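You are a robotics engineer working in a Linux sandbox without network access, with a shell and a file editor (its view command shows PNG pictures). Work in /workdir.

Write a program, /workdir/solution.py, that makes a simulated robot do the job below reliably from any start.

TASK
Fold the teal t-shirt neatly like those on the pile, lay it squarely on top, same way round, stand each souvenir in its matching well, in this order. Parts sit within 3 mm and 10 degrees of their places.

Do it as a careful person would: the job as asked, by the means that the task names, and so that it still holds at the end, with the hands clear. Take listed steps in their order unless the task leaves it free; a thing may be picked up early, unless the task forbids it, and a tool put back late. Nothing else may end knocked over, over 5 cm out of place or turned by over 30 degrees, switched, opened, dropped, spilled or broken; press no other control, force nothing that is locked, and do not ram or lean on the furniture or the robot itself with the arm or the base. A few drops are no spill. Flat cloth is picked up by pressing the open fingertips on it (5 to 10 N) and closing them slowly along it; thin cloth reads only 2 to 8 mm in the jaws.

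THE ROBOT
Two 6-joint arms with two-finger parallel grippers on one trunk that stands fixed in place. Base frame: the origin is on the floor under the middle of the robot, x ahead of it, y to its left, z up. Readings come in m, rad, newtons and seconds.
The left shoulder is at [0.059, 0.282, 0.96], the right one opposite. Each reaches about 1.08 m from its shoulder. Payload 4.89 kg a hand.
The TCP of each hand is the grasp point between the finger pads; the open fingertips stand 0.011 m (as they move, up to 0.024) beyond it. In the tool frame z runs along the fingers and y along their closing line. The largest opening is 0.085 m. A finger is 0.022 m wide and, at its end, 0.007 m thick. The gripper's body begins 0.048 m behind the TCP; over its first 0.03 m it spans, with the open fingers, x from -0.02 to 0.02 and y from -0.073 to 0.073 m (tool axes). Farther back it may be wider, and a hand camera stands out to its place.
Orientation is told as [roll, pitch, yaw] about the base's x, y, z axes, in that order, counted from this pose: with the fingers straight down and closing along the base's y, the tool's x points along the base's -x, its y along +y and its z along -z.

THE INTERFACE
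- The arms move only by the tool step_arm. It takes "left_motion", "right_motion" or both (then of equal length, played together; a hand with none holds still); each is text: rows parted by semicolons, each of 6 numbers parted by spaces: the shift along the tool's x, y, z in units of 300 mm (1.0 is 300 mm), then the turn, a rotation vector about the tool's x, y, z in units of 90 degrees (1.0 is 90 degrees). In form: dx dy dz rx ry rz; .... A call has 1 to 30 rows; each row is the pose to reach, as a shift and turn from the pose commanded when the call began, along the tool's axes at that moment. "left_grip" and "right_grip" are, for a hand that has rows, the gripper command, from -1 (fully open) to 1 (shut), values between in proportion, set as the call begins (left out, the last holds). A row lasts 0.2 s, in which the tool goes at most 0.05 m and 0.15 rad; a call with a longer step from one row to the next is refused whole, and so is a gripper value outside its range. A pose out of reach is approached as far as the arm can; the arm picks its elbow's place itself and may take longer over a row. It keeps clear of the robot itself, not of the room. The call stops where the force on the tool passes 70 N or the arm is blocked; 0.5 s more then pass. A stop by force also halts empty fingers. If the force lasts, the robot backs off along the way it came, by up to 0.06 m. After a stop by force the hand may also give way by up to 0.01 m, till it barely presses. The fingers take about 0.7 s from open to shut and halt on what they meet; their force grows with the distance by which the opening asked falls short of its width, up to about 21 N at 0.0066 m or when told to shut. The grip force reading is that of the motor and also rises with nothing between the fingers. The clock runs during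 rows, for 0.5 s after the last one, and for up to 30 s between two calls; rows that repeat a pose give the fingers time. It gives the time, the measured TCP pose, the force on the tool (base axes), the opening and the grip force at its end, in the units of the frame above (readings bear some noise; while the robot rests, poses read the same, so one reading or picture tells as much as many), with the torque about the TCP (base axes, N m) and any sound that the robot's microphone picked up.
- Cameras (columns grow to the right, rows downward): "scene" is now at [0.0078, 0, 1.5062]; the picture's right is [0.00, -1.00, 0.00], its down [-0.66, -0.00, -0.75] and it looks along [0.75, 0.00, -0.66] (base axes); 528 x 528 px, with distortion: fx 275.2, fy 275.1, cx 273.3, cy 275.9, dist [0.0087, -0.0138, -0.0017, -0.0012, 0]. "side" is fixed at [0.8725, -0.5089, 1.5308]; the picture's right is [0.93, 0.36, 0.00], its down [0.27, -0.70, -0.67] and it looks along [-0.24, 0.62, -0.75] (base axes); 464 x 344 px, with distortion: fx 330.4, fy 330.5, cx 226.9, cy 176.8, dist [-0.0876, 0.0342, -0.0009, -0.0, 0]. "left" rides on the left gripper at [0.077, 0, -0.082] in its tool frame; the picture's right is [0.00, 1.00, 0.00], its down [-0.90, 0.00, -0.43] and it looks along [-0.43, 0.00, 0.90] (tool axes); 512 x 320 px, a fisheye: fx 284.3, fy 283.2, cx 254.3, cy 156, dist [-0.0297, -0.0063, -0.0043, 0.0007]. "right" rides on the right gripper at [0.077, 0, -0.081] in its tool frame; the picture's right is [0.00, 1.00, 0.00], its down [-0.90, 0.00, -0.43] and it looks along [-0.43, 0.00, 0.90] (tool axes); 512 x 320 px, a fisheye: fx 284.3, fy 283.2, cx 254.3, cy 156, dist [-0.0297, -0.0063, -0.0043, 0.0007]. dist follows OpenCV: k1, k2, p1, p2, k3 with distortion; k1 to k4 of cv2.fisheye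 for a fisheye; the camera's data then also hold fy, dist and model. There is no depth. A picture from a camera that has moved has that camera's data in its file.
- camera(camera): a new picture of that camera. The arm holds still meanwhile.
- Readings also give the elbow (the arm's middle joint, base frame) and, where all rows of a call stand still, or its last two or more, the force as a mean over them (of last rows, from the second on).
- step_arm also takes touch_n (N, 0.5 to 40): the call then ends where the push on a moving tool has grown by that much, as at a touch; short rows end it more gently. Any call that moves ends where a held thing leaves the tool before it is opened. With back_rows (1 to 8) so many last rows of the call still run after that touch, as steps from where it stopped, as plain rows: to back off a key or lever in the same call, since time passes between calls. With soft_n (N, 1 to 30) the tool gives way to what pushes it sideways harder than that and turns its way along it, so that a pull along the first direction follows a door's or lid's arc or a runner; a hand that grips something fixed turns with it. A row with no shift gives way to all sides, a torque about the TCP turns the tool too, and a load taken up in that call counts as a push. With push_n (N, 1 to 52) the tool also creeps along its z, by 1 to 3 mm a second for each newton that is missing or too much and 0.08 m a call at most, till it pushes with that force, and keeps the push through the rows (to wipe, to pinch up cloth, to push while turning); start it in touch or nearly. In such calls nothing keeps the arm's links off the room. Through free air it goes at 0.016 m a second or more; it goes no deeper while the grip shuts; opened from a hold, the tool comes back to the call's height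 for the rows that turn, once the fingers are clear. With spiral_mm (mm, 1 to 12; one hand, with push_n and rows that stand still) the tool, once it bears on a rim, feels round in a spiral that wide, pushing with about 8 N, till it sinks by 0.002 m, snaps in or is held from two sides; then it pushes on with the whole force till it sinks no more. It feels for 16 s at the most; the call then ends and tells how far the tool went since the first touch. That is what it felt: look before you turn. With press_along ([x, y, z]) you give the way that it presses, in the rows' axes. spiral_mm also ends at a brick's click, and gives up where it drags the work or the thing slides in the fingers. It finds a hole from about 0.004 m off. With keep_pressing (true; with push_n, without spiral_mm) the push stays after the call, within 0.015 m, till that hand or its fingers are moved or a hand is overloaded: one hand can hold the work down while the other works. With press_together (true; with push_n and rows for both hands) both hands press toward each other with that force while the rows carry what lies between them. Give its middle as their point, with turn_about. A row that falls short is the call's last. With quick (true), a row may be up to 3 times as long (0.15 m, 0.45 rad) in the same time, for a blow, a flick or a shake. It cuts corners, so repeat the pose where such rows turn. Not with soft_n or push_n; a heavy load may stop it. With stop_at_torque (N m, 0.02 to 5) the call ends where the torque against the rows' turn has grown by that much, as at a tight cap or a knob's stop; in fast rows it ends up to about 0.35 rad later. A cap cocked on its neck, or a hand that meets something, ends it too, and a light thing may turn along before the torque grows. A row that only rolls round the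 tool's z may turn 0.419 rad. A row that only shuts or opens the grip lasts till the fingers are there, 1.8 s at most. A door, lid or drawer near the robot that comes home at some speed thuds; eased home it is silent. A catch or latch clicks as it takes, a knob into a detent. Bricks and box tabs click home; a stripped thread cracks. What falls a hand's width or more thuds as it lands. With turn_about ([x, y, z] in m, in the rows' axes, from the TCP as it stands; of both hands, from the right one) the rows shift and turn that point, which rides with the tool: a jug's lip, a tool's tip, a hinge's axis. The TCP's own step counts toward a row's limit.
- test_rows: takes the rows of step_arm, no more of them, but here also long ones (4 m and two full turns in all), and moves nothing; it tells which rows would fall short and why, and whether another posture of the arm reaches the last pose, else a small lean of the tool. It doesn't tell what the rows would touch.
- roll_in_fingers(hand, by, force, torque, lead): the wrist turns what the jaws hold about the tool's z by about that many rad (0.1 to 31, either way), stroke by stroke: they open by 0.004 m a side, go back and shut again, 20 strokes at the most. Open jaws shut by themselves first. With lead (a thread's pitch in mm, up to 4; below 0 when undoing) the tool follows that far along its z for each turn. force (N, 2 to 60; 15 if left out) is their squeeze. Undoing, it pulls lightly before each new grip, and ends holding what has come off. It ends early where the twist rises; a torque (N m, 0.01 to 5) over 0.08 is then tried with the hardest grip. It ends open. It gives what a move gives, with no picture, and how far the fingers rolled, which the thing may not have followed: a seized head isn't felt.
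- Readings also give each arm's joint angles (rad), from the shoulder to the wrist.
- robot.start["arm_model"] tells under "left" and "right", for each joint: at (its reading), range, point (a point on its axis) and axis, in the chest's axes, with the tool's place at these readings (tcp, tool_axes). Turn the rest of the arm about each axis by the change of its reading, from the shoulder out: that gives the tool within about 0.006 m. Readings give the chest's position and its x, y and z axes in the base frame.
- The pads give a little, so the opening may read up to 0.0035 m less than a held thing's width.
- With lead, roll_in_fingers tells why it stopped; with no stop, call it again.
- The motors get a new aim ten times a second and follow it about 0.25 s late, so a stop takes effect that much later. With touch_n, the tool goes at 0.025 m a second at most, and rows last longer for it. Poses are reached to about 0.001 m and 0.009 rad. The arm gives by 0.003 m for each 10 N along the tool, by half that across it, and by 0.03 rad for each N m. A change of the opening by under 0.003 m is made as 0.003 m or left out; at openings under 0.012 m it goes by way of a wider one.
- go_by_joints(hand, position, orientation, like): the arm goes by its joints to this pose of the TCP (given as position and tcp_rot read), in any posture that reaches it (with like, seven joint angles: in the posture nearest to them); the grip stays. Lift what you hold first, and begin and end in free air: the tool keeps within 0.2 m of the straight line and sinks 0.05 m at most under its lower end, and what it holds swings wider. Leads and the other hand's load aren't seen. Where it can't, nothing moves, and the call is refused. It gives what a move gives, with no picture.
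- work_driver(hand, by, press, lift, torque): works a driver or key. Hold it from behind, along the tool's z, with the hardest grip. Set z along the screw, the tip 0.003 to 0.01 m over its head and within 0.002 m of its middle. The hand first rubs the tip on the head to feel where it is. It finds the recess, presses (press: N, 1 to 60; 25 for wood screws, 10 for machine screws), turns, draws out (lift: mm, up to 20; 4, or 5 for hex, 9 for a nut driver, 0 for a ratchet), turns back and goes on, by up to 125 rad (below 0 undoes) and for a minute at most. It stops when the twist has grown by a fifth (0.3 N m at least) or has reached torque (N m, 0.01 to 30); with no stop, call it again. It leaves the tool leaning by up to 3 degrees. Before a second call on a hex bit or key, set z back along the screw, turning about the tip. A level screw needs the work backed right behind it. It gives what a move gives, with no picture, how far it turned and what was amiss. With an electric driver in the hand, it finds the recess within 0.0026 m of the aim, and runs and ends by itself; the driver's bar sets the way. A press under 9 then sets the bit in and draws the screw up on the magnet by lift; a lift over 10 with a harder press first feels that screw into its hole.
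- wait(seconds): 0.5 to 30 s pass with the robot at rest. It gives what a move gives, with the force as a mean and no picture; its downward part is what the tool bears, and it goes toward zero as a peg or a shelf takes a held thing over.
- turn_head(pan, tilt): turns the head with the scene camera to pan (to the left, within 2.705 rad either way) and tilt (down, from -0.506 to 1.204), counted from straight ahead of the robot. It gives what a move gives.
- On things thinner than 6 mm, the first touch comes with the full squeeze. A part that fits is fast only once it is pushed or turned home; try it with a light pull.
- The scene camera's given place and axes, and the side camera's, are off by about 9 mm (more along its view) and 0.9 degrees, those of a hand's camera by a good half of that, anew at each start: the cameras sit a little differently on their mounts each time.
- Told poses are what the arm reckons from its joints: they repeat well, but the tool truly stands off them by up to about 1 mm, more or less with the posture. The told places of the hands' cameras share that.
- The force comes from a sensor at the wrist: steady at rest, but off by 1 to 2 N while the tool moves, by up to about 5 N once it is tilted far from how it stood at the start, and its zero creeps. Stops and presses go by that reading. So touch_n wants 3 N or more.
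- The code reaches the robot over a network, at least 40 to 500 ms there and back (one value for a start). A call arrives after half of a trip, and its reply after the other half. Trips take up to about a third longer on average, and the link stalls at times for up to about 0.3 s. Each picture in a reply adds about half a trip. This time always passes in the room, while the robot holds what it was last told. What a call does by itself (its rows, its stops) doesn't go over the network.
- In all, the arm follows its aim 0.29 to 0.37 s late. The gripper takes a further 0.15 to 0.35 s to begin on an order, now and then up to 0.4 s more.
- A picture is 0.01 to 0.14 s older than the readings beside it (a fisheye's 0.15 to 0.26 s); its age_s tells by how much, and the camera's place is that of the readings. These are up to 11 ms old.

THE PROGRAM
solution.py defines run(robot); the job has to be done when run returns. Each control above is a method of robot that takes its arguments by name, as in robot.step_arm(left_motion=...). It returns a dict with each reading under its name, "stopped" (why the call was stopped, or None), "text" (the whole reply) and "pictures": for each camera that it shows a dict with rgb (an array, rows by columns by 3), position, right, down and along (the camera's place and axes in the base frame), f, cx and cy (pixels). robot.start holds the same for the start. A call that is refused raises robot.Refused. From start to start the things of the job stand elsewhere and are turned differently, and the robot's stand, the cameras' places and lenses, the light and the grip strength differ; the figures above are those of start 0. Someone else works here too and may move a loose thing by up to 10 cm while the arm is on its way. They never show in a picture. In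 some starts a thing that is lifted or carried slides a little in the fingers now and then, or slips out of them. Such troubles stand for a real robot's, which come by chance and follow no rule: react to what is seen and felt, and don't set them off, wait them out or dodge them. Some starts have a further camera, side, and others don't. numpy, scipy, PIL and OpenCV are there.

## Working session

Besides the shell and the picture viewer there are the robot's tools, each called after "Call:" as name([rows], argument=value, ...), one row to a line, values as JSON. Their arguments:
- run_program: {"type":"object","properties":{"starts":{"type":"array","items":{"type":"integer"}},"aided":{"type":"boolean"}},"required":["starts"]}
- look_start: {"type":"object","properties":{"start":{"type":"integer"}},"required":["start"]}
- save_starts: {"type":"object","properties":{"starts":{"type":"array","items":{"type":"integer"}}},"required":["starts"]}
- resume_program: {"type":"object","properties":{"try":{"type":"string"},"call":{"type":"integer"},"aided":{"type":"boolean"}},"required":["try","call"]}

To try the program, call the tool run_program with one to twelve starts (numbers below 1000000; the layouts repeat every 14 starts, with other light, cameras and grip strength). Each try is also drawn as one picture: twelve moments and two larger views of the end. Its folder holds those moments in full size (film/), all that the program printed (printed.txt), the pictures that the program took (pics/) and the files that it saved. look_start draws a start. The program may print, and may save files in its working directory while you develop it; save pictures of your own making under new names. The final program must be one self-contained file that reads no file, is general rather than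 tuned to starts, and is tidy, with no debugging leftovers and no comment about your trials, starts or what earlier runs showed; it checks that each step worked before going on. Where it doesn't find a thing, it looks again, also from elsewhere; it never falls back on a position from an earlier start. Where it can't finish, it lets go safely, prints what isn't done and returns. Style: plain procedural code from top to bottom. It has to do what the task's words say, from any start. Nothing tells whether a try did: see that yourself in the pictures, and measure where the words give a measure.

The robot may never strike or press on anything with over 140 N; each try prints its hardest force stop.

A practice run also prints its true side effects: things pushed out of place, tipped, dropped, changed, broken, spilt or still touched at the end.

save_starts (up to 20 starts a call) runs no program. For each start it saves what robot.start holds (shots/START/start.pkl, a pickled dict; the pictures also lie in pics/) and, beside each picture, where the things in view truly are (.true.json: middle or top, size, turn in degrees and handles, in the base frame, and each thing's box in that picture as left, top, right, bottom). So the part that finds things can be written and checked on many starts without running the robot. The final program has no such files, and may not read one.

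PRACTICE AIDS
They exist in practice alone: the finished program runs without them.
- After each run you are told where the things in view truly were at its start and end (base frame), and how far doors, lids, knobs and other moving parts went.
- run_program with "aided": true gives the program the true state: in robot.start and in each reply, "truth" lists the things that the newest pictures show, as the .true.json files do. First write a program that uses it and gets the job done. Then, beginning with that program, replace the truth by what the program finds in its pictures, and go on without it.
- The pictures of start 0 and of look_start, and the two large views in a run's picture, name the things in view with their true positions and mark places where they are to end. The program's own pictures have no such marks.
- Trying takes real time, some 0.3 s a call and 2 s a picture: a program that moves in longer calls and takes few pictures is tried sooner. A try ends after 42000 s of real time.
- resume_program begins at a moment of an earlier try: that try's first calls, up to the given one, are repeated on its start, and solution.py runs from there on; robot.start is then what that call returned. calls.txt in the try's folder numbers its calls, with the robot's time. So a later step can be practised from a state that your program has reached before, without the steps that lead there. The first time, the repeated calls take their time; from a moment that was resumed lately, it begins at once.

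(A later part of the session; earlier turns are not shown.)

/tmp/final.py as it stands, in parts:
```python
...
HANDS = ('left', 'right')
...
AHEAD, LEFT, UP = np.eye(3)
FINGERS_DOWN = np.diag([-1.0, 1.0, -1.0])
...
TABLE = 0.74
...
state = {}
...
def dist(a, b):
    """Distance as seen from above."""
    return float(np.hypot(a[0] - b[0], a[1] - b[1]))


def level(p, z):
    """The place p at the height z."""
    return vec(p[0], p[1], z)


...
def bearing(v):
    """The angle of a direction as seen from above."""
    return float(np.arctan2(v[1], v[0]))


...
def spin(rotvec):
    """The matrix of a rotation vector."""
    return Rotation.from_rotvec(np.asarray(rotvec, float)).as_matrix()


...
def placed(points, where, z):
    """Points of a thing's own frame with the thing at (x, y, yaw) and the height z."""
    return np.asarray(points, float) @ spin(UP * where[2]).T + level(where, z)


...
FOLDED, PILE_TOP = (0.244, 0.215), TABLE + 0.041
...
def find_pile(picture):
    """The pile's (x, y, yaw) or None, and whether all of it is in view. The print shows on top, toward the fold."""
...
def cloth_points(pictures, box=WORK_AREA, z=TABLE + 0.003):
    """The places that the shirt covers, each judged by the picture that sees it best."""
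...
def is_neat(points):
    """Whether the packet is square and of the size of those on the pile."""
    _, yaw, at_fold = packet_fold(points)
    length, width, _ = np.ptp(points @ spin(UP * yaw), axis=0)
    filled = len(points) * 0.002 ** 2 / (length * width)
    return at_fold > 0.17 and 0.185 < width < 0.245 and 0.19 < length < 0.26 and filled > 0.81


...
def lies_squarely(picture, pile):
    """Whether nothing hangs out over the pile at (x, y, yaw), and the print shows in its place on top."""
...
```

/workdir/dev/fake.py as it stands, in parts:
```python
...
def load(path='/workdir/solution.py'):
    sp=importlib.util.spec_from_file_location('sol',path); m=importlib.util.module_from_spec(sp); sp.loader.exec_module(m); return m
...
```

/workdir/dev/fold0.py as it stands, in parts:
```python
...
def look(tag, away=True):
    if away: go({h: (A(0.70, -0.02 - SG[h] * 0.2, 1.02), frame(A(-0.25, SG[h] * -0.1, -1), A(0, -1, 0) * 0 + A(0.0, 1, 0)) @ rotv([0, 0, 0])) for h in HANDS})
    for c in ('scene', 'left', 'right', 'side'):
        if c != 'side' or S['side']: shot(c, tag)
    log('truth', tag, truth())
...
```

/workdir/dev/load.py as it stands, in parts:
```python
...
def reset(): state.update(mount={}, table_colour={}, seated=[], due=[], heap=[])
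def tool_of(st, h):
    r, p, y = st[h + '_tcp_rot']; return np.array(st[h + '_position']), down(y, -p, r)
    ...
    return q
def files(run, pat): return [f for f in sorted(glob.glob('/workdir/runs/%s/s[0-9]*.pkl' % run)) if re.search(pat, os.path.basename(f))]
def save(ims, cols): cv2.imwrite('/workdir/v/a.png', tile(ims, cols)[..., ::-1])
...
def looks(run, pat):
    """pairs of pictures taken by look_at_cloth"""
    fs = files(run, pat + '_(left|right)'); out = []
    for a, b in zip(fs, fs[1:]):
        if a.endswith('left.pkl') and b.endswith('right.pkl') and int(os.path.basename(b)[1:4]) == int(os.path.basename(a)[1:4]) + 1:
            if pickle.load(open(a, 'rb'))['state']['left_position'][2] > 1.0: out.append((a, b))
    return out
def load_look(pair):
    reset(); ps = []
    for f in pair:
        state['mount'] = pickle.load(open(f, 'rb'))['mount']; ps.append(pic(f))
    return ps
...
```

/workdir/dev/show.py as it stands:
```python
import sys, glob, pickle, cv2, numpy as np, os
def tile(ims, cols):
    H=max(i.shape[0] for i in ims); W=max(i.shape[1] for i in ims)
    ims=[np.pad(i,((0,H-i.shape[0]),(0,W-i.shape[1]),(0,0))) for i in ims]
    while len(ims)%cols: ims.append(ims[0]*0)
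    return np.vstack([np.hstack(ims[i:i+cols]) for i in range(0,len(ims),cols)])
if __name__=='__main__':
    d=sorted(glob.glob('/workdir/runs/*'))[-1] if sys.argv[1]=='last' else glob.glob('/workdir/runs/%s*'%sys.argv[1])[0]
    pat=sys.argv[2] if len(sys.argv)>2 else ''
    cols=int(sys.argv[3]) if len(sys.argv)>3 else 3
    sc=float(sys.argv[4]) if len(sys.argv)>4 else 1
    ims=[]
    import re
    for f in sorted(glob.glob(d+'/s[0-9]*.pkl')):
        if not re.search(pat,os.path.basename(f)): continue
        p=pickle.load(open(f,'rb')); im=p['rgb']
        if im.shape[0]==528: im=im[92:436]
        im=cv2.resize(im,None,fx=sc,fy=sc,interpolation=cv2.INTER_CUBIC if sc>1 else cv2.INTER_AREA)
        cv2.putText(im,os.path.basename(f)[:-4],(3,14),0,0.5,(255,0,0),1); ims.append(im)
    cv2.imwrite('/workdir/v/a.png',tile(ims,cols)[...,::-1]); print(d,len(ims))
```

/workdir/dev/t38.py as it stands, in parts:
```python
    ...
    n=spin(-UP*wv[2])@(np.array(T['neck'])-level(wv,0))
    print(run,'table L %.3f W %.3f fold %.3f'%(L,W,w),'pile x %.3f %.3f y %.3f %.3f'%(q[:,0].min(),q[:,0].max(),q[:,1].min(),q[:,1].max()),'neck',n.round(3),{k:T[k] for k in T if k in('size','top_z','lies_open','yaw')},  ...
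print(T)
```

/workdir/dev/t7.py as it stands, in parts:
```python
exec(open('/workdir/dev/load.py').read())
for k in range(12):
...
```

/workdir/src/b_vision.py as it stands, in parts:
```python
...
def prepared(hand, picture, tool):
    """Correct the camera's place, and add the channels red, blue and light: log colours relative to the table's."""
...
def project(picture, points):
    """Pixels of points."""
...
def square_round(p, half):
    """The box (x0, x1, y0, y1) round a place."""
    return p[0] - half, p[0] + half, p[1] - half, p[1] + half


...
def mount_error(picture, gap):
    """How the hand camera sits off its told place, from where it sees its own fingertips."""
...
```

Call:
run_program(starts=[42,43,44,45,46,47,48,49,50,51,52,53])

```text
start 42: the program ran to its end; ended at 447 s after 262 calls; force stops 0; side effects: none; picture: runs/025_start42/film.png
truly, at the start (base frame, m): teal t-shirt middle [0.744, -0.255, 0.766], its own corners (two of the hem, then the upper outer ends) [[0.692, -0.284, 0.746], [0.713, -0.235, 0.742], [0.758, -0.288, 0.741], [0.727, -0.11, 0.747]], the middle of its top edge [0.78, -0.213, 0.742], 20% lying open; souvenir stand middle [0.896, 0.136, 0.747], turned -163.0 degrees; white souvenir pawn middle [0.691, 0.142, 0.762], turned -91.0 degrees; yellow souvenir cube middle [0.836, 0.264, 0.752], turned 6.0 degrees; red souvenir house middle [0.809, 0.013, 0.758], turned -1.0 degrees; purple souvenir tower middle [0.677, 0.294, 0.767], turned 101.0 degrees; orange souvenir vase middle [0.708, -0.007, 0.763], turned 61.0 degrees
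truly, at the end (base frame, m): teal t-shirt middle [0.879, -0.505, 0.794], its own corners (two of the hem, then the upper outer ends) [[1.005, -0.53, 0.791], [0.952, -0.615, 0.786], [0.922, -0.541, 0.788], [0.953, -0.52, 0.795]], the middle of its top edge [0.97, -0.576, 0.789], 29% lying open; souvenir stand middle [0.891, 0.134, 0.747], turned -163.0 degrees; white souvenir pawn middle [0.926, 0.097, 0.77], turned -81.0 degrees; yellow souvenir cube middle [0.881, 0.084, 0.76], turned 17.0 degrees; red souvenir house middle [0.892, 0.134, 0.766], turned 17.0 degrees; purple souvenir tower middle [0.9, 0.184, 0.775], turned 107.0 degrees; orange souvenir vase middle [0.856, 0.17, 0.771], turned 49.0 degrees; folded teal t-shirt middle [0.888, -0.512, 0.771], turned -124.0 degrees

start 43: the program ran to its end; ended at 485 s after 286 calls; force stops 0; side effects: none; picture: runs/025_start43/film.png
truly, at the start (base frame, m): teal t-shirt middle [0.861, -0.228, 0.766], its own corners (two of the hem, then the upper outer ends) [[0.818, -0.27, 0.746], [0.825, -0.217, 0.742], [0.882, -0.255, 0.741], [0.804, -0.094, 0.747]], the middle of its top edge [0.883, -0.177, 0.742], 20% lying open; souvenir stand middle [0.885, 0.235, 0.747], turned -54.0 degrees; white souvenir pawn middle [0.821, 0.095, 0.762], turned 174.0 degrees; yellow souvenir cube middle [0.729, 0.234, 0.752], turned 75.0 degrees; red souvenir house middle [1.028, -0.001, 0.758], turned 112.0 degrees; purple souvenir tower middle [0.764, -0.145, 0.767], turned 67.0 degrees; orange souvenir vase middle [0.749, -0.033, 0.763], turned 11.0 degrees
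truly, at the end (base frame, m): teal t-shirt middle [0.817, -0.609, 0.796], its own corners (two of the hem, then the upper outer ends) [[0.942, -0.596, 0.791], [0.912, -0.724, 0.788], [0.855, -0.599, 0.8], [0.885, -0.613, 0.806]], the middle of its top edge [0.921, -0.659, 0.79], 28% lying open; souvenir stand middle [0.88, 0.233, 0.747], turned -54.0 degrees; white souvenir pawn middle [0.902, 0.277, 0.77], turned -172.0 degrees; yellow souvenir cube middle [0.93, 0.24, 0.76], turned 36.0 degrees; red souvenir house middle [0.88, 0.233, 0.766], turned 126.0 degrees; purple souvenir tower middle [0.83, 0.224, 0.775], turned 36.0 degrees; orange souvenir vase middle [0.857, 0.188, 0.771], turned 19.0 degrees; folded teal t-shirt middle [0.824, -0.613, 0.771], turned -105.0 degrees; folded teal t-shirt middle [0.832, -0.621, 0.75], turned -109.0 degrees

start 44: the program ran to its end; ended at 497 s after 303 calls; force stops 0; side effects: none; picture: runs/025_start44/film.png
truly, at the start (base frame, m): teal t-shirt middle [0.873, -0.325, 0.766], its own corners (two of the hem, then the upper outer ends) [[0.825, -0.36, 0.746], [0.84, -0.308, 0.742], [0.891, -0.355, 0.741], [0.838, -0.183, 0.747]], the middle of its top edge [0.904, -0.278, 0.742], 20% lying open; souvenir stand middle [0.934, 0.164, 0.747], turned -143.0 degrees; white souvenir pawn middle [0.77, -0.024, 0.762], turned -117.0 degrees; yellow souvenir cube middle [0.857, -0.127, 0.752], turned 142.0 degrees; red souvenir house middle [0.676, 0.246, 0.758], turned -102.0 degrees; purple souvenir tower middle [0.791, 0.022, 0.767], turned -4.0 degrees; orange souvenir vase middle [0.773, 0.111, 0.763], turned -160.0 degrees
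truly, at the end (base frame, m): teal t-shirt middle [0.84, -0.619, 0.795], its own corners (two of the hem, then the upper outer ends) [[0.924, -0.516, 0.793], [0.951, -0.637, 0.808], [0.885, -0.594, 0.791], [0.886, -0.587, 0.796]], the middle of its top edge [0.948, -0.564, 0.794], 28% lying open; souvenir stand middle [0.933, 0.166, 0.747], turned -143.0 degrees; white souvenir pawn middle [0.978, 0.143, 0.77], turned -78.0 degrees; yellow souvenir cube middle [0.941, 0.116, 0.76], turned 128.0 degrees; red souvenir house middle [0.933, 0.166, 0.766], turned -142.0 degrees; purple souvenir tower middle [0.923, 0.216, 0.775], turned 128.0 degrees; orange souvenir vase middle [0.887, 0.188, 0.771], turned -154.0 degrees; folded teal t-shirt middle [0.848, -0.618, 0.771], turned -66.0 degrees

start 45: the program ran to its end; ended at 552 s after 334 calls; force stops 0; side effects: none; picture: runs/025_start45/film.png
truly, at the start (base frame, m): teal t-shirt middle [0.753, -0.377, 0.766], its own corners (two of the hem, then the upper outer ends) [[0.693, -0.38, 0.746], [0.734, -0.345, 0.742], [0.75, -0.412, 0.741], [0.801, -0.239, 0.747]], the middle of its top edge [0.804, -0.355, 0.742], 20% lying open; souvenir stand middle [0.933, 0.16, 0.747], turned -130.0 degrees; white souvenir pawn middle [0.686, 0.164, 0.762], turned -30.0 degrees; yellow souvenir cube middle [0.819, -0.02, 0.752], turned 137.0 degrees; red souvenir house middle [0.707, 0.067, 0.758], turned -5.0 degrees; purple souvenir tower middle [0.745, 0.243, 0.767], turned 96.0 degrees; orange souvenir vase middle [0.723, -0.155, 0.763], turned -95.0 degrees; folded teal t-shirt middle [0.781, -0.614, 0.771], turned -82.0 degrees; folded teal t-shirt middle [0.795, -0.614, 0.75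], turned -84.0 degrees
truly, at the end (base frame, m): teal t-shirt middle [0.771, -0.617, 0.797], its own corners (two of the hem, then the upper outer ends) [[0.871, -0.566, 0.786], [0.857, -0.661, 0.799], [0.845, -0.617, 0.796], [0.849, -0.594, 0.797]], the middle of its top edge [0.892, -0.608, 0.783], 28% lying open; souvenir stand middle [0.936, 0.159, 0.747], turned -129.0 degrees; white souvenir pawn middle [0.985, 0.148, 0.77], turned 12.0 degrees; yellow souvenir cube middle [0.955, 0.112, 0.76], turned 141.0 degrees; red souvenir house middle [0.936, 0.16, 0.766], turned 50.0 degrees; purple souvenir tower middle [0.915, 0.204, 0.775], turned 51.0 degrees; orange souvenir vase middle [0.887, 0.169, 0.771], turned -179.0 degrees; folded teal t-shirt middle [0.779, -0.619, 0.771], turned -84.0 degrees; folded teal t-shirt middle [0.793, -0.618, 0.75], turned -86.0 degrees

start 46: the program ran to its end; ended at 473 s after 269 calls; force stops 0; side effects: none; picture: runs/025_start46/film.png
truly, at the start (base frame, m): teal t-shirt middle [0.742, -0.218, 0.766], its own corners (two of the hem, then the upper outer ends) [[0.685, -0.236, 0.746], [0.716, -0.192, 0.742], [0.748, -0.253, 0.741], [0.755, -0.073, 0.747]], the middle of its top edge [0.786, -0.184, 0.742], 20% lying open; souvenir stand middle [0.774, 0.062, 0.747], turned 11.0 degrees; white souvenir pawn middle [0.856, 0.294, 0.762], turned 96.0 degrees; yellow souvenir cube middle [0.687, 0.196, 0.752], turned -104.0 degrees; red souvenir house middle [0.925, 0.181, 0.758], turned -4.0 degrees; purple souvenir tower middle [0.923, -0.034, 0.767], turned -161.0 degrees; orange souvenir vase middle [0.614, 0.033, 0.763], turned 38.0 degrees; folded teal t-shirt middle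 [0.859, -0.572, 0.771], turned -82.0 degrees
truly, at the end (base frame, m): teal t-shirt middle [0.85, -0.58, 0.796], its own corners (two of the hem, then the upper outer ends) [[0.966, -0.533, 0.785], [0.972, -0.629, 0.787], [0.884, -0.585, 0.789], [0.907, -0.571, 0.792]], the middle of its top edge [0.965, -0.58, 0.792], 27% lying open; souvenir stand middle [0.77, 0.061, 0.747], turned 10.0 degrees; white souvenir pawn middle [0.74, 0.102, 0.77], turned 108.0 degrees; yellow souvenir cube middle [0.786, 0.109, 0.76], turned -80.0 degrees; red souvenir house middle [0.77, 0.061, 0.766], turned 11.0 degrees; purple souvenir tower middle [0.756, 0.013, 0.775], turned -170.0 degrees; orange souvenir vase middle [0.802, 0.022, 0.771], turned 39.0 degrees; folded teal t-shirt middle [0.857, -0.578, 0.771], turned -84.0 degrees

start 47: the program ran to its end; ended at 507 s after 277 calls; force stops 0; side effects: none; picture: runs/025_start47/film.png
truly, at the start (base frame, m): teal t-shirt middle [0.836, -0.254, 0.766], its own corners (two of the hem, then the upper outer ends) [[0.779, -0.273, 0.746], [0.809, -0.228, 0.742], [0.843, -0.288, 0.741], [0.846, -0.109, 0.747]], the middle of its top edge [0.879, -0.219, 0.742], 21% lying open; souvenir stand middle [0.927, 0.188, 0.747], turned -145.0 degrees; white souvenir pawn middle [0.689, 0.013, 0.762], turned -130.0 degrees; yellow souvenir cube middle [0.709, 0.223, 0.752], turned 115.0 degrees; red souvenir house middle [0.786, 0.151, 0.758], turned -64.0 degrees; purple souvenir tower middle [0.72, 0.13, 0.767], turned -17.0 degrees; orange souvenir vase middle [0.65, 0.092, 0.763], turned 89.0 degrees
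truly, at the end (base frame, m): teal t-shirt middle [0.85, -0.639, 0.795], its own corners (two of the hem, then the upper outer ends) [[0.953, -0.574, 0.792], [0.987, -0.672, 0.79], [0.882, -0.609, 0.799], [0.913, -0.602, 0.799]], the middle of its top edge [0.962, -0.614, 0.792], 27% lying open; souvenir stand middle [0.926, 0.189, 0.747], turned -145.0 degrees; white souvenir pawn middle [0.97, 0.166, 0.77], turned -98.0 degrees; yellow souvenir cube middle [0.932, 0.139, 0.76], turned 125.0 degrees; red souvenir house middle [0.926, 0.189, 0.766], turned -145.0 degrees; purple souvenir tower middle [0.917, 0.239, 0.775], turned 35.0 degrees; orange souvenir vase middle [0.881, 0.212, 0.771], turned 86.0 degrees

start 48: the program ran to its end; ended at 495 s after 274 calls; force stops 0; side effects: none; picture: runs/025_start48/film.png
truly, at the start (base frame, m): teal t-shirt middle [0.754, -0.257, 0.766], its own corners (two of the hem, then the upper outer ends) [[0.713, -0.301, 0.746], [0.719, -0.247, 0.742], [0.777, -0.284, 0.741], [0.695, -0.124, 0.747]], the middle of its top edge [0.776, -0.206, 0.742], 20% lying open; souvenir stand middle [0.897, 0.117, 0.747], turned 65.0 degrees; white souvenir pawn middle [0.736, 0.244, 0.762], turned -51.0 degrees; yellow souvenir cube middle [0.808, 0.228, 0.752], turned 91.0 degrees; red souvenir house middle [0.641, 0.013, 0.758], turned -78.0 degrees; purple souvenir tower middle [0.657, 0.287, 0.767], turned -132.0 degrees; orange souvenir vase middle [0.642, 0.14, 0.763], turned 129.0 degrees
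truly, at the end (base frame, m): teal t-shirt middle [0.834, -0.505, 0.797], its own corners (two of the hem, then the upper outer ends) [[0.964, -0.502, 0.786], [0.878, -0.59, 0.787], [0.881, -0.525, 0.796], [0.886, -0.525, 0.787]], the middle of its top edge [0.944, -0.568, 0.783], 29% lying open; souvenir stand middle [0.897, 0.116, 0.747], turned 66.0 degrees; white souvenir pawn middle [0.847, 0.116, 0.77], turned -38.0 degrees; yellow souvenir cube middle [0.865, 0.157, 0.76], turned 65.0 degrees; red souvenir house middle [0.897, 0.117, 0.766], turned -114.0 degrees; purple souvenir tower middle [0.928, 0.078, 0.775], turned -114.0 degrees; orange souvenir vase middle [0.948, 0.119, 0.771], turned -169.0 degrees; folded teal t-shirt middle [0.842, -0.521, 0.771], turned -119.0 degrees; folded teal t-shirt middle [0.847, -0.525, 0.75], turned -121.0 degrees
Not done: the shirt; the shirt does not lie squarely on the pile

start 49: the program ran to its end; ended at 483 s after 271 calls; force stops 0; side effects: none; picture: runs/025_start49/film.png
truly, at the start (base frame, m): teal t-shirt middle [0.835, -0.301, 0.766], its own corners (two of the hem, then the upper outer ends) [[0.785, -0.334, 0.746], [0.802, -0.283, 0.742], [0.851, -0.332, 0.741], [0.805, -0.158, 0.747]], the middle of its top edge [0.867, -0.255, 0.742], 20% lying open; souvenir stand middle [0.894, 0.064, 0.747], turned 99.0 degrees; white souvenir pawn middle [0.864, -0.193, 0.762], turned -167.0 degrees; yellow souvenir cube middle [0.727, 0.041, 0.752], turned 64.0 degrees; red souvenir house middle [0.684, 0.149, 0.758], turned -83.0 degrees; purple souvenir tower middle [0.738, 0.204, 0.767], turned 44.0 degrees; orange souvenir vase middle [0.753, -0.107, 0.763], turned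 -84.0 degrees
truly, at the end (base frame, m): teal t-shirt middle [0.744, -0.734, 0.794], its own corners (two of the hem, then the upper outer ends) [[0.838, -0.62, 0.778], [0.857, -0.817, 0.785], [0.794, -0.746, 0.794], [0.788, -0.706, 0.796]], the middle of its top edge [0.87, -0.708, 0.783], 31% lying open; souvenir stand middle [0.896, 0.064, 0.747], turned 99.0 degrees; white souvenir pawn middle [0.855, 0.036, 0.77], turned -161.0 degrees; yellow souvenir cube middle [0.847, 0.081, 0.76], turned 99.0 degrees; red souvenir house middle [0.896, 0.065, 0.766], turned -81.0 degrees; purple souvenir tower middle [0.943, 0.05, 0.775], turned 100.0 degrees; orange souvenir vase middle [0.936, 0.096, 0.771], turned -38.0 degrees
Not done: the shirt; the shirt does not lie squarely on the pile

start 50: the program ran to its end; ended at 441 s after 266 calls; force stops 0; side effects: none; picture: runs/025_start50/film.png
truly, at the start (base frame, m): teal t-shirt middle [0.85, -0.216, 0.766], its own corners (two of the hem, then the upper outer ends) [[0.805, -0.255, 0.746], [0.815, -0.202, 0.742], [0.87, -0.245, 0.741], [0.803, -0.078, 0.747]], the middle of its top edge [0.876, -0.167, 0.742], 20% lying open; souvenir stand middle [0.823, 0.086, 0.747], turned -4.0 degrees; white souvenir pawn middle [0.82, 0.266, 0.762], turned 59.0 degrees; yellow souvenir cube middle [0.883, 0.304, 0.752], turned 54.0 degrees; red souvenir house middle [0.711, 0.308, 0.758], turned -83.0 degrees; purple souvenir tower middle [0.64, 0.168, 0.767], turned 102.0 degrees; orange souvenir vase middle [0.636, 0.23, 0.763], turned 82.0 degrees; folded teal t-shirt middle [0.745, -0.529, 0.771], turned -77.0 degrees
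truly, at the end (base frame, m): teal t-shirt middle [0.735, -0.529, 0.795], its own corners (two of the hem, then the upper outer ends) [[0.838, -0.408, 0.781], [0.84, -0.576, 0.791], [0.788, -0.541, 0.796], [0.792, -0.497, 0.79]], the middle of its top edge [0.861, -0.513, 0.784], 30% lying open; souvenir stand middle [0.819, 0.086, 0.747], turned -5.0 degrees; white souvenir pawn middle [0.801, 0.132, 0.77], turned 59.0 degrees; yellow souvenir cube middle [0.847, 0.128, 0.76], turned 85.0 degrees; red souvenir house middle [0.82, 0.086, 0.766], turned -5.0 degrees; purple souvenir tower middle [0.794, 0.043, 0.775], turned 86.0 degrees; orange souvenir vase middle [0.841, 0.039, 0.771], turned 83.0 degrees; folded teal t-shirt middle [0.746, -0.534, 0.771], turned -78.0 degrees; folded teal t-shirt middle [0.76, -0.526, 0.75], turned -82.0 degrees
Not done: the shirt; the shirt does not lie squarely on the pile

start 51: the program ran to its end; ended at 443 s after 259 calls; force stops 0; side effects: none; picture: runs/025_start51/film.png
truly, at the start (base frame, m): teal t-shirt middle [0.826, -0.127, 0.766], its own corners (two of the hem, then the upper outer ends) [[0.766, -0.125, 0.746], [0.81, -0.094, 0.742], [0.821, -0.162, 0.741], [0.886, 0.006, 0.747]], the middle of its top edge [0.879, -0.109, 0.742], 20% lying open; souvenir stand middle [0.845, 0.183, 0.747], turned -108.0 degrees; white souvenir pawn middle [0.733, 0.337, 0.762], turned -16.0 degrees; yellow souvenir cube middle [0.638, 0.005, 0.752], turned -35.0 degrees; red souvenir house middle [0.721, 0.276, 0.758], turned -120.0 degrees; purple souvenir tower middle [0.63, 0.242, 0.767], turned 35.0 degrees; orange souvenir vase middle [0.826, 0.339, 0.763], turned -170.0 degrees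; folded teal t-shirt middle [0.854, -0.488, 0.771], turned -58.0 degrees; folded teal t-shirt middle [0.866, -0.489, 0.75], turned -60.0 degrees
truly, at the end (base frame, m): teal t-shirt middle [0.848, -0.487, 0.795], its own corners (two of the hem, then the upper outer ends) [[0.927, -0.357, 0.779], [0.99, -0.5, 0.785], [0.864, -0.468, 0.796], [0.88, -0.448, 0.795]], the middle of its top edge [0.95, -0.428, 0.79], 29% lying open; souvenir stand middle [0.848, 0.181, 0.747], turned -107.0 degrees; white souvenir pawn middle [0.897, 0.187, 0.77], turned -16.0 degrees; yellow souvenir cube middle [0.883, 0.145, 0.76], turned -18.0 degrees; red souvenir house middle [0.848, 0.181, 0.766], turned -107.0 degrees; purple souvenir tower middle [0.811, 0.215, 0.775], turned 73.0 degrees; orange souvenir vase middle [0.798, 0.171, 0.771], turned -161.0 degrees; folded teal t-shirt middle [0.858, -0.487, 0.771], turned -59.0 degrees; folded teal t-shirt middle [0.87, -0.486, 0.75], turned -62.0 degrees

start 52: the program ran to its end; ended at 477 s after 272 calls; force stops 0; side effects: none; picture: runs/025_start52/film.png
truly, at the start (base frame, m): teal t-shirt middle [0.825, -0.372, 0.766], its own corners (two of the hem, then the upper outer ends) [[0.767, -0.389, 0.746], [0.799, -0.345, 0.742], [0.83, -0.407, 0.741], [0.841, -0.227, 0.747]], the middle of its top edge [0.869, -0.339, 0.742], 20% lying open; souvenir stand middle [0.869, 0.124, 0.747], turned 100.0 degrees; white souvenir pawn middle [0.857, -0.002, 0.762], turned -74.0 degrees; yellow souvenir cube middle [0.611, -0.056, 0.752], turned 96.0 degrees; red souvenir house middle [0.747, 0.219, 0.758], turned 76.0 degrees; purple souvenir tower middle [0.666, 0.046, 0.767], turned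 58.0 degrees; orange souvenir vase middle [0.637, 0.136, 0.763], turned 144.0 degrees
truly, at the end (base frame, m): teal t-shirt middle [0.869, -0.621, 0.795], its own corners (two of the hem, then the upper outer ends) [[0.987, -0.596, 0.791], [0.965, -0.64, 0.793], [0.918, -0.608, 0.797], [0.931, -0.601, 0.8]], the middle of its top edge [0.991, -0.599, 0.797], 28% lying open; souvenir stand middle [0.865, 0.123, 0.747], turned 102.0 degrees; white souvenir pawn middle [0.826, 0.092, 0.77], turned -69.0 degrees; yellow souvenir cube middle [0.817, 0.138, 0.76], turned 101.0 degrees; red souvenir house middle [0.864, 0.123, 0.766], turned 102.0 degrees; purple souvenir tower middle [0.913, 0.111, 0.775], turned 101.0 degrees; orange souvenir vase middle [0.905, 0.155, 0.771], turned 148.0 degrees

start 53: the program ran to its end; ended at 521 s after 289 calls; force stops 0; side effects: none; picture: runs/025_start53/film.png
truly, at the start (base frame, m): teal t-shirt middle [0.748, -0.418, 0.766], its own corners (two of the hem, then the upper outer ends) [[0.689, -0.425, 0.746], [0.727, -0.387, 0.742], [0.749, -0.453, 0.741], [0.787, -0.277, 0.747]], the middle of its top edge [0.798, -0.392, 0.742], 21% lying open; souvenir stand middle [0.858, -0.077, 0.747], turned 115.0 degrees; white souvenir pawn middle [0.664, 0.009, 0.762], turned -45.0 degrees; yellow souvenir cube middle [1.024, 0.005, 0.752], turned -155.0 degrees; red souvenir house middle [0.732, -0.113, 0.758], turned -95.0 degrees; purple souvenir tower middle [0.612, -0.113, 0.767], turned -46.0 degrees; orange souvenir vase middle [0.806, 0.099, 0.763], turned 23.0 degrees
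truly, at the end (base frame, m): teal t-shirt middle [0.795, -0.705, 0.793], its own corners (two of the hem, then the upper outer ends) [[0.876, -0.622, 0.787], [0.908, -0.772, 0.784], [0.837, -0.709, 0.792], [0.86, -0.673, 0.786]], the middle of its top edge [0.923, -0.694, 0.783], 31% lying open; souvenir stand middle [0.856, -0.076, 0.747], turned 116.0 degrees; white souvenir pawn middle [0.826, -0.116, 0.77], turned -30.0 degrees; yellow souvenir cube middle [0.806, -0.073, 0.76], turned -154.0 degrees; red souvenir house middle [0.857, -0.076, 0.766], turned 116.0 degrees; purple souvenir tower middle [0.907, -0.076, 0.775], turned -64.0 degrees; orange souvenir vase middle [0.886, -0.035, 0.771], turned 24.0 degrees
Not done: the shirt; the shirt does not lie squarely on the pile
```

```bash
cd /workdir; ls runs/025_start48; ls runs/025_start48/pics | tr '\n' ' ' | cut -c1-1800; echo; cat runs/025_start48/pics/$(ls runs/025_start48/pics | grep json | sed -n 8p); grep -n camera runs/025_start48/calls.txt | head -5
```

```text
calls.txt
film
film.png
pics
printed.txt
solution.py
000_left.json 000_left.png 000_right.json 000_right.png 000_scene.json 000_scene.png 000_side.json 000_side.png 002_left.json 002_left.png 003_right.json 003_right.png 005_left.json 005_left.png 007_right.json 007_right.png 011_left.json 011_left.png 013_left.json 013_left.png 025_left.json 025_left.png 027_left.json 027_left.png 039_left.json 039_left.png 041_left.json 041_left.png 052_left.json 052_left.png 055_left.json 055_left.png 066_left.json 066_left.png 069_left.json 069_left.png 080_left.json 080_left.png 083_left.json 083_left.png 092_left.json 092_left.png 094_left.json 094_left.png 096_right.json 096_right.png 099_right.json 099_right.png 112_left.json 112_left.png 113_right.json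 113_right.png 116_left.json 116_left.png 117_right.json 117_right.png 131_left.json 131_left.png 132_right.json 132_right.png 134_left.json 134_left.png 135_right.json 135_right.png 142_right.json 142_right.png 156_left.json 156_left.png 157_right.json 157_right.png 171_left.json 171_left.png 172_right.json 172_right.png 186_left.json 186_left.png 187_right.json 187_right.png 197_left.json 197_left.png 198_right.json 198_right.png 200_right.json 200_right.png 203_right.json 203_right.png 211_right.json 211_right.png 223_right.json 223_right.png 227_right.json 227_right.png 235_right.json 235_right.png 239_left.json 239_left.png 246_left.json 246_left.png 248_left.json 248_left.png 254_left.json 254_left.png 260_left.json 260_left.png 262_left.json 262_left.png 268_left.json 268_left.png 275_left.json 275_left.png 277_left.json 277_left.png 283_left.json 283_left.png 289_left.json 289_left.png 291_left.json 291_left.png 297_left.json 297_left.png 303_left.json 303_left.png 305_left.json 305_left.png 310_left.json 310_left.png 317_left.json 317_left.png 

{"position": [0.7803, -0.3207, 1.1582], "right": [-1.0, 0.0016, 0.0017], "down": [0.002, 0.9353, 0.3539], "along": [-0.001, 0.3539, -0.9353], "f": 284.3, "cx": 254.3, "cy": 156.0, "fy": 283.2, "dist": [-0.0297, -0.0063, -0.0043, 0.0007], "model": "fisheye", "age_s": 0.199}2:2 1.8 s camera
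3:3 2.0 s camera
5:5 5.1 s camera
6:6 5.4 s camera
9:9 10.5 s camera
```

```bash
cd /workdir && cat > dev/convert.py <<'E'
"""convert.py RUNS: turn pics/ of a final-build try into the dev pkl files (tags guessed from the poses)"""
exec(open('/workdir/dev/load.py').read())
REF={}
for h,n in (('left','s001'),('right','s002')):
    p=pickle.load(open(glob.glob('/workdir/runs/024_start30/%s*'%n)[0],'rb')); t,R=tool_of(p['state'],h)
    REF[h]=R.T@(p['position']-t), R.T@np.c_[p['right'],p['down'],p['along']]
for r in sys.argv[1].split(','):
  for d in sorted(glob.glob('/workdir/runs/'+r)):
    for f in glob.glob(d+'/s[0-9]*.pkl'): os.remove(f)
    L=[]
    for f in sorted(glob.glob(d+'/pics/*.json')):
        n,cam=os.path.basename(f)[:-5].split('_')[:2]
        if int(n)==0 or cam not in HANDS or f.endswith('true.json'): continue
        p={k:np.array(v) if isinstance(v,list) else v for k,v in json.load(open(f)).items()}; p['rgb']=cv2.imread(f[:-5]+'.png')[...,::-1].copy()
        R=Rotation.from_matrix(np.c_[p['right'],p['down'],p['along']]@REF[cam][1].T).as_matrix(); t=p['position']-R@REF[cam][0]
        p['state']={cam+'_position':list(t),cam+'_tcp_rot':list(Rotation.from_matrix(R@FINGERS_DOWN).as_euler('xyz')),cam+'_grip_width':0.0852}; p['truth']=[]
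        L.append((int(n),cam,p,t,R))
    reset(); mount={cam:mount_error(prepared(cam,dict(p),(t,R)),0.0852)[0] for n,cam,p,t,R in L[:2]}
    tag='ready'; look=lambda e:abs(e[3][2]-1.07)<0.012 and abs(abs(bearing(e[4][:,0]))-np.pi/2)<0.05; seen=[]
    for i,e in enumerate(L):
        n,cam,p,t,R=e
        if i>3:
            first=look(e) and cam=='left'
            if tag=='ready' and t[2]<0.95: tag='clear'
            if first and abs(t[1]-0.05)<0.01: tag='rope'; k=0
            elif first and abs(t[0]-0.72)<0.01: tag='half'
            elif first and tag in('rope','spread','hem'):
                k+=1; hem=k>2 and L[i-1][3][0]<0.8 and L[i-2][3][0]<0.8 and dist(L[i-1][3],L[i-2][3])<0.4
                tag='rope' if k==1 else 'sides' if hem else 'spread'
            elif tag=='spread' and not look(e): tag='hem'
            elif tag=='half' and not look(e): tag='fetch'
            elif tag=='fetch' and n-L[i-1][0]>=11: tag='result'
            elif tag=='result': tag='return'
            elif tag=='return' and (cam=='left' or t[2]<0.95): tag='seat-'
        seen.append(tag); p['mount']=mount if i>1 else {}
        pickle.dump(p,open('%s/s%03d_%s_%s.pkl'%(d,i+1,tag,cam),'wb'))
    print(os.path.basename(d),' '.join('%s%d'%(t,len(list(g))) for t,g in __import__('itertools').groupby(seen)))
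E
cat > dev/judge.py <<'E'
"""judge.py RUNS: top views on the pile (pile's frame from the last picture before the lay) and extents"""
exec(open('/workdir/dev/load.py').read())
ims=[]
def log(*a):
    if a[0] in('square?','neat?'): print('  ',*[np.round(x,3) if not isinstance(x,str) else x for x in a],end='')
for r in sys.argv[1].split(','):
  for d in sorted(glob.glob('/workdir/runs/'+r),key=lambda d:(d.split('_start')[0],int(d.split('start')[-1]))):
    run=os.path.basename(d); fs=files(run,'[0-9]_result_right'); print(run,end=' ')
    if not fs: print('no result'); continue
    pts=cloth_points(load_look(looks(run,'half')[-1]),z=TABLE+0.012); is_neat(pts)
    state.update(top=PILE_TOP,border=pts[:,1].min()-0.01); state.pop('home',None)
    w,_=find_pile(load_look(files(run,'fetch_right')[-1:])[0])
    p=load_look([fs[0]])[0]; step=0.001
    q=(cloth_points([p],square_round(w,0.22),PILE_TOP+0.015)-level(w,0))@spin(UP*w[2])
    print('  x %.3f %.3f y %.3f %.3f'%(q[:,0].min(),q[:,0].max(),q[:,1].min(),q[:,1].max()),end=''); print('',lies_squarely(p,w),w.round(2))
    a,b=np.mgrid[0.19:-0.19:-step,0.17:-0.17:-step]
    uv=project(p,placed(np.stack([a,b,0*a],-1),w,0.794)).astype(np.float32)
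    im=np.clip(cv2.remap(p['rgb'],uv[...,0],uv[...,1],cv2.INTER_CUBIC)*1.25,0,255).astype(np.uint8)
    P=lambda x,y:(int((0.17-y)/step),int((0.19-x)/step))
    cv2.rectangle(im,P(0.122,0.1075),P(-0.122,-0.1075),(255,255,255),1); cv2.rectangle(im,P(0.137,0.1225),P(-0.137,-0.1225),(255,0,0),1)
    cv2.putText(im,run,(3,12),0,0.45,(255,0,0),1); ims.append(im)
save(ims,4)
E
python3 dev/convert.py '025_*' && python3 dev/judge.py '025_*'
```

```text
025_start42 ready6 clear10 rope7 spread2 hem2 sides6 half2 fetch3 result1 return2 seat-17
025_start43 ready6 clear14 rope7 spread2 hem2 sides6 half2 fetch2 result1 return2 seat-17
025_start44 ready5 clear20 rope7 spread2 hem2 sides6 half2 fetch2 result1 return2 seat-17
025_start45 ready5 clear17 rope7 spread2 hem2 sides6 half2 fetch2 result1 return2 seat-28
025_start46 ready6 clear12 rope7 spread2 hem2 sides6 half2 fetch2 result1 return2 seat-17
025_start47 ready5 clear12 rope7 spread2 hem2 sides6 half2 fetch3 result1 return2 seat-17
025_start48 ready5 clear12 rope7 spread2 hem3 sides6 half2 fetch3 result1 return2 seat-17
025_start49 ready5 clear12 rope7 spread2 hem2 sides6 half2 fetch3 result1 return2 seat-17
025_start50 ready6 clear10 rope7 spread2 hem2 sides6 half2 fetch3 result1 return2 seat-17
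025_start51 ready5 clear10 rope7 spread2 hem2 sides6 half2 fetch3 result1 return2 seat-17
025_start52 ready6 clear12 rope7 spread2 hem2 sides6 half2 fetch2 result1 return2 seat-17
025_start53 ready6 clear14 rope7 spread2 hem2 sides6 half2 fetch3 result1 return2 seat-19
025_start42    neat? 0.205 0.222 0.228 0.893  x -0.124 0.116 y -0.118 0.119   square? [0.002 0.012] -0.054 -0.001 744 True [ 0.82 -0.28  0.59]
025_start43    neat? 0.194 0.223 0.22 0.872  x -0.118 0.121 y -0.122 0.108   square? [-0.001  0.015] -0.052 0.003 761 True [ 0.83 -0.24  0.18]
025_start44    neat? 0.206 0.222 0.222 0.9  x -0.120 0.126 y -0.115 0.116   square? [0.004 0.008] -0.047 0.005 745 True [ 0.74 -0.29  0.27]
025_start45    neat? 0.182 0.234 0.217 0.873  x -0.123 0.120 y -0.104 0.111   square? [0.001 0.003] -0.035 0.002 823 True [ 0.71 -0.29  0.3 ]
025_start46    neat? 0.191 0.22 0.212 0.891  x -0.119 0.122 y -0.113 0.106   square? [0.    0.006] -0.048 -0.001 752 True [ 0.81 -0.25  0.18]
025_start47    neat? 0.184 0.227 0.205 0.899  x -0.125 0.116 y -0.110 0.108   square? [0.003 0.003] -0.05 0.005 762 True [ 0.75 -0.31  0.38]
025_start48    neat? 0.205 0.232 0.225 0.879  x -0.125 0.118 y -0.097 0.124   square? [0.003 0.016] -0.043 0.005 784 False [ 0.81 -0.29  0.55]
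025_start49    neat? 0.213 0.236 0.228 0.88  x -0.123 0.122 y -0.115 0.128   square? [0.001 0.021] -0.042 0.003 772 False [ 0.69 -0.26  0.07]
025_start50    neat? 0.216 0.225 0.23 0.897  x -0.121 0.120 y -0.114 0.124   square? [-0.001  0.017] -0.044 0.004 770 False [ 0.71 -0.29  0.07]
025_start51    neat? 0.205 0.219 0.218 0.892  x -0.119 0.118 y -0.111 0.121   square? [-0.003  0.014] -0.056 0.007 755 True [ 0.71 -0.27  0.59]
025_start52    neat? 0.196 0.216 0.217 0.912  x -0.117 0.128 y -0.100 0.118   square? [0.006 0.011] -0.046 0.004 777 True [ 0.8  -0.27  0.26]
025_start53    neat? 0.214 0.236 0.241 0.884  x -0.133 0.119 y -0.115 0.131   square? [0.011 0.023] -0.042 0.006 772 False [ 0.71 -0.28  0.28]
```

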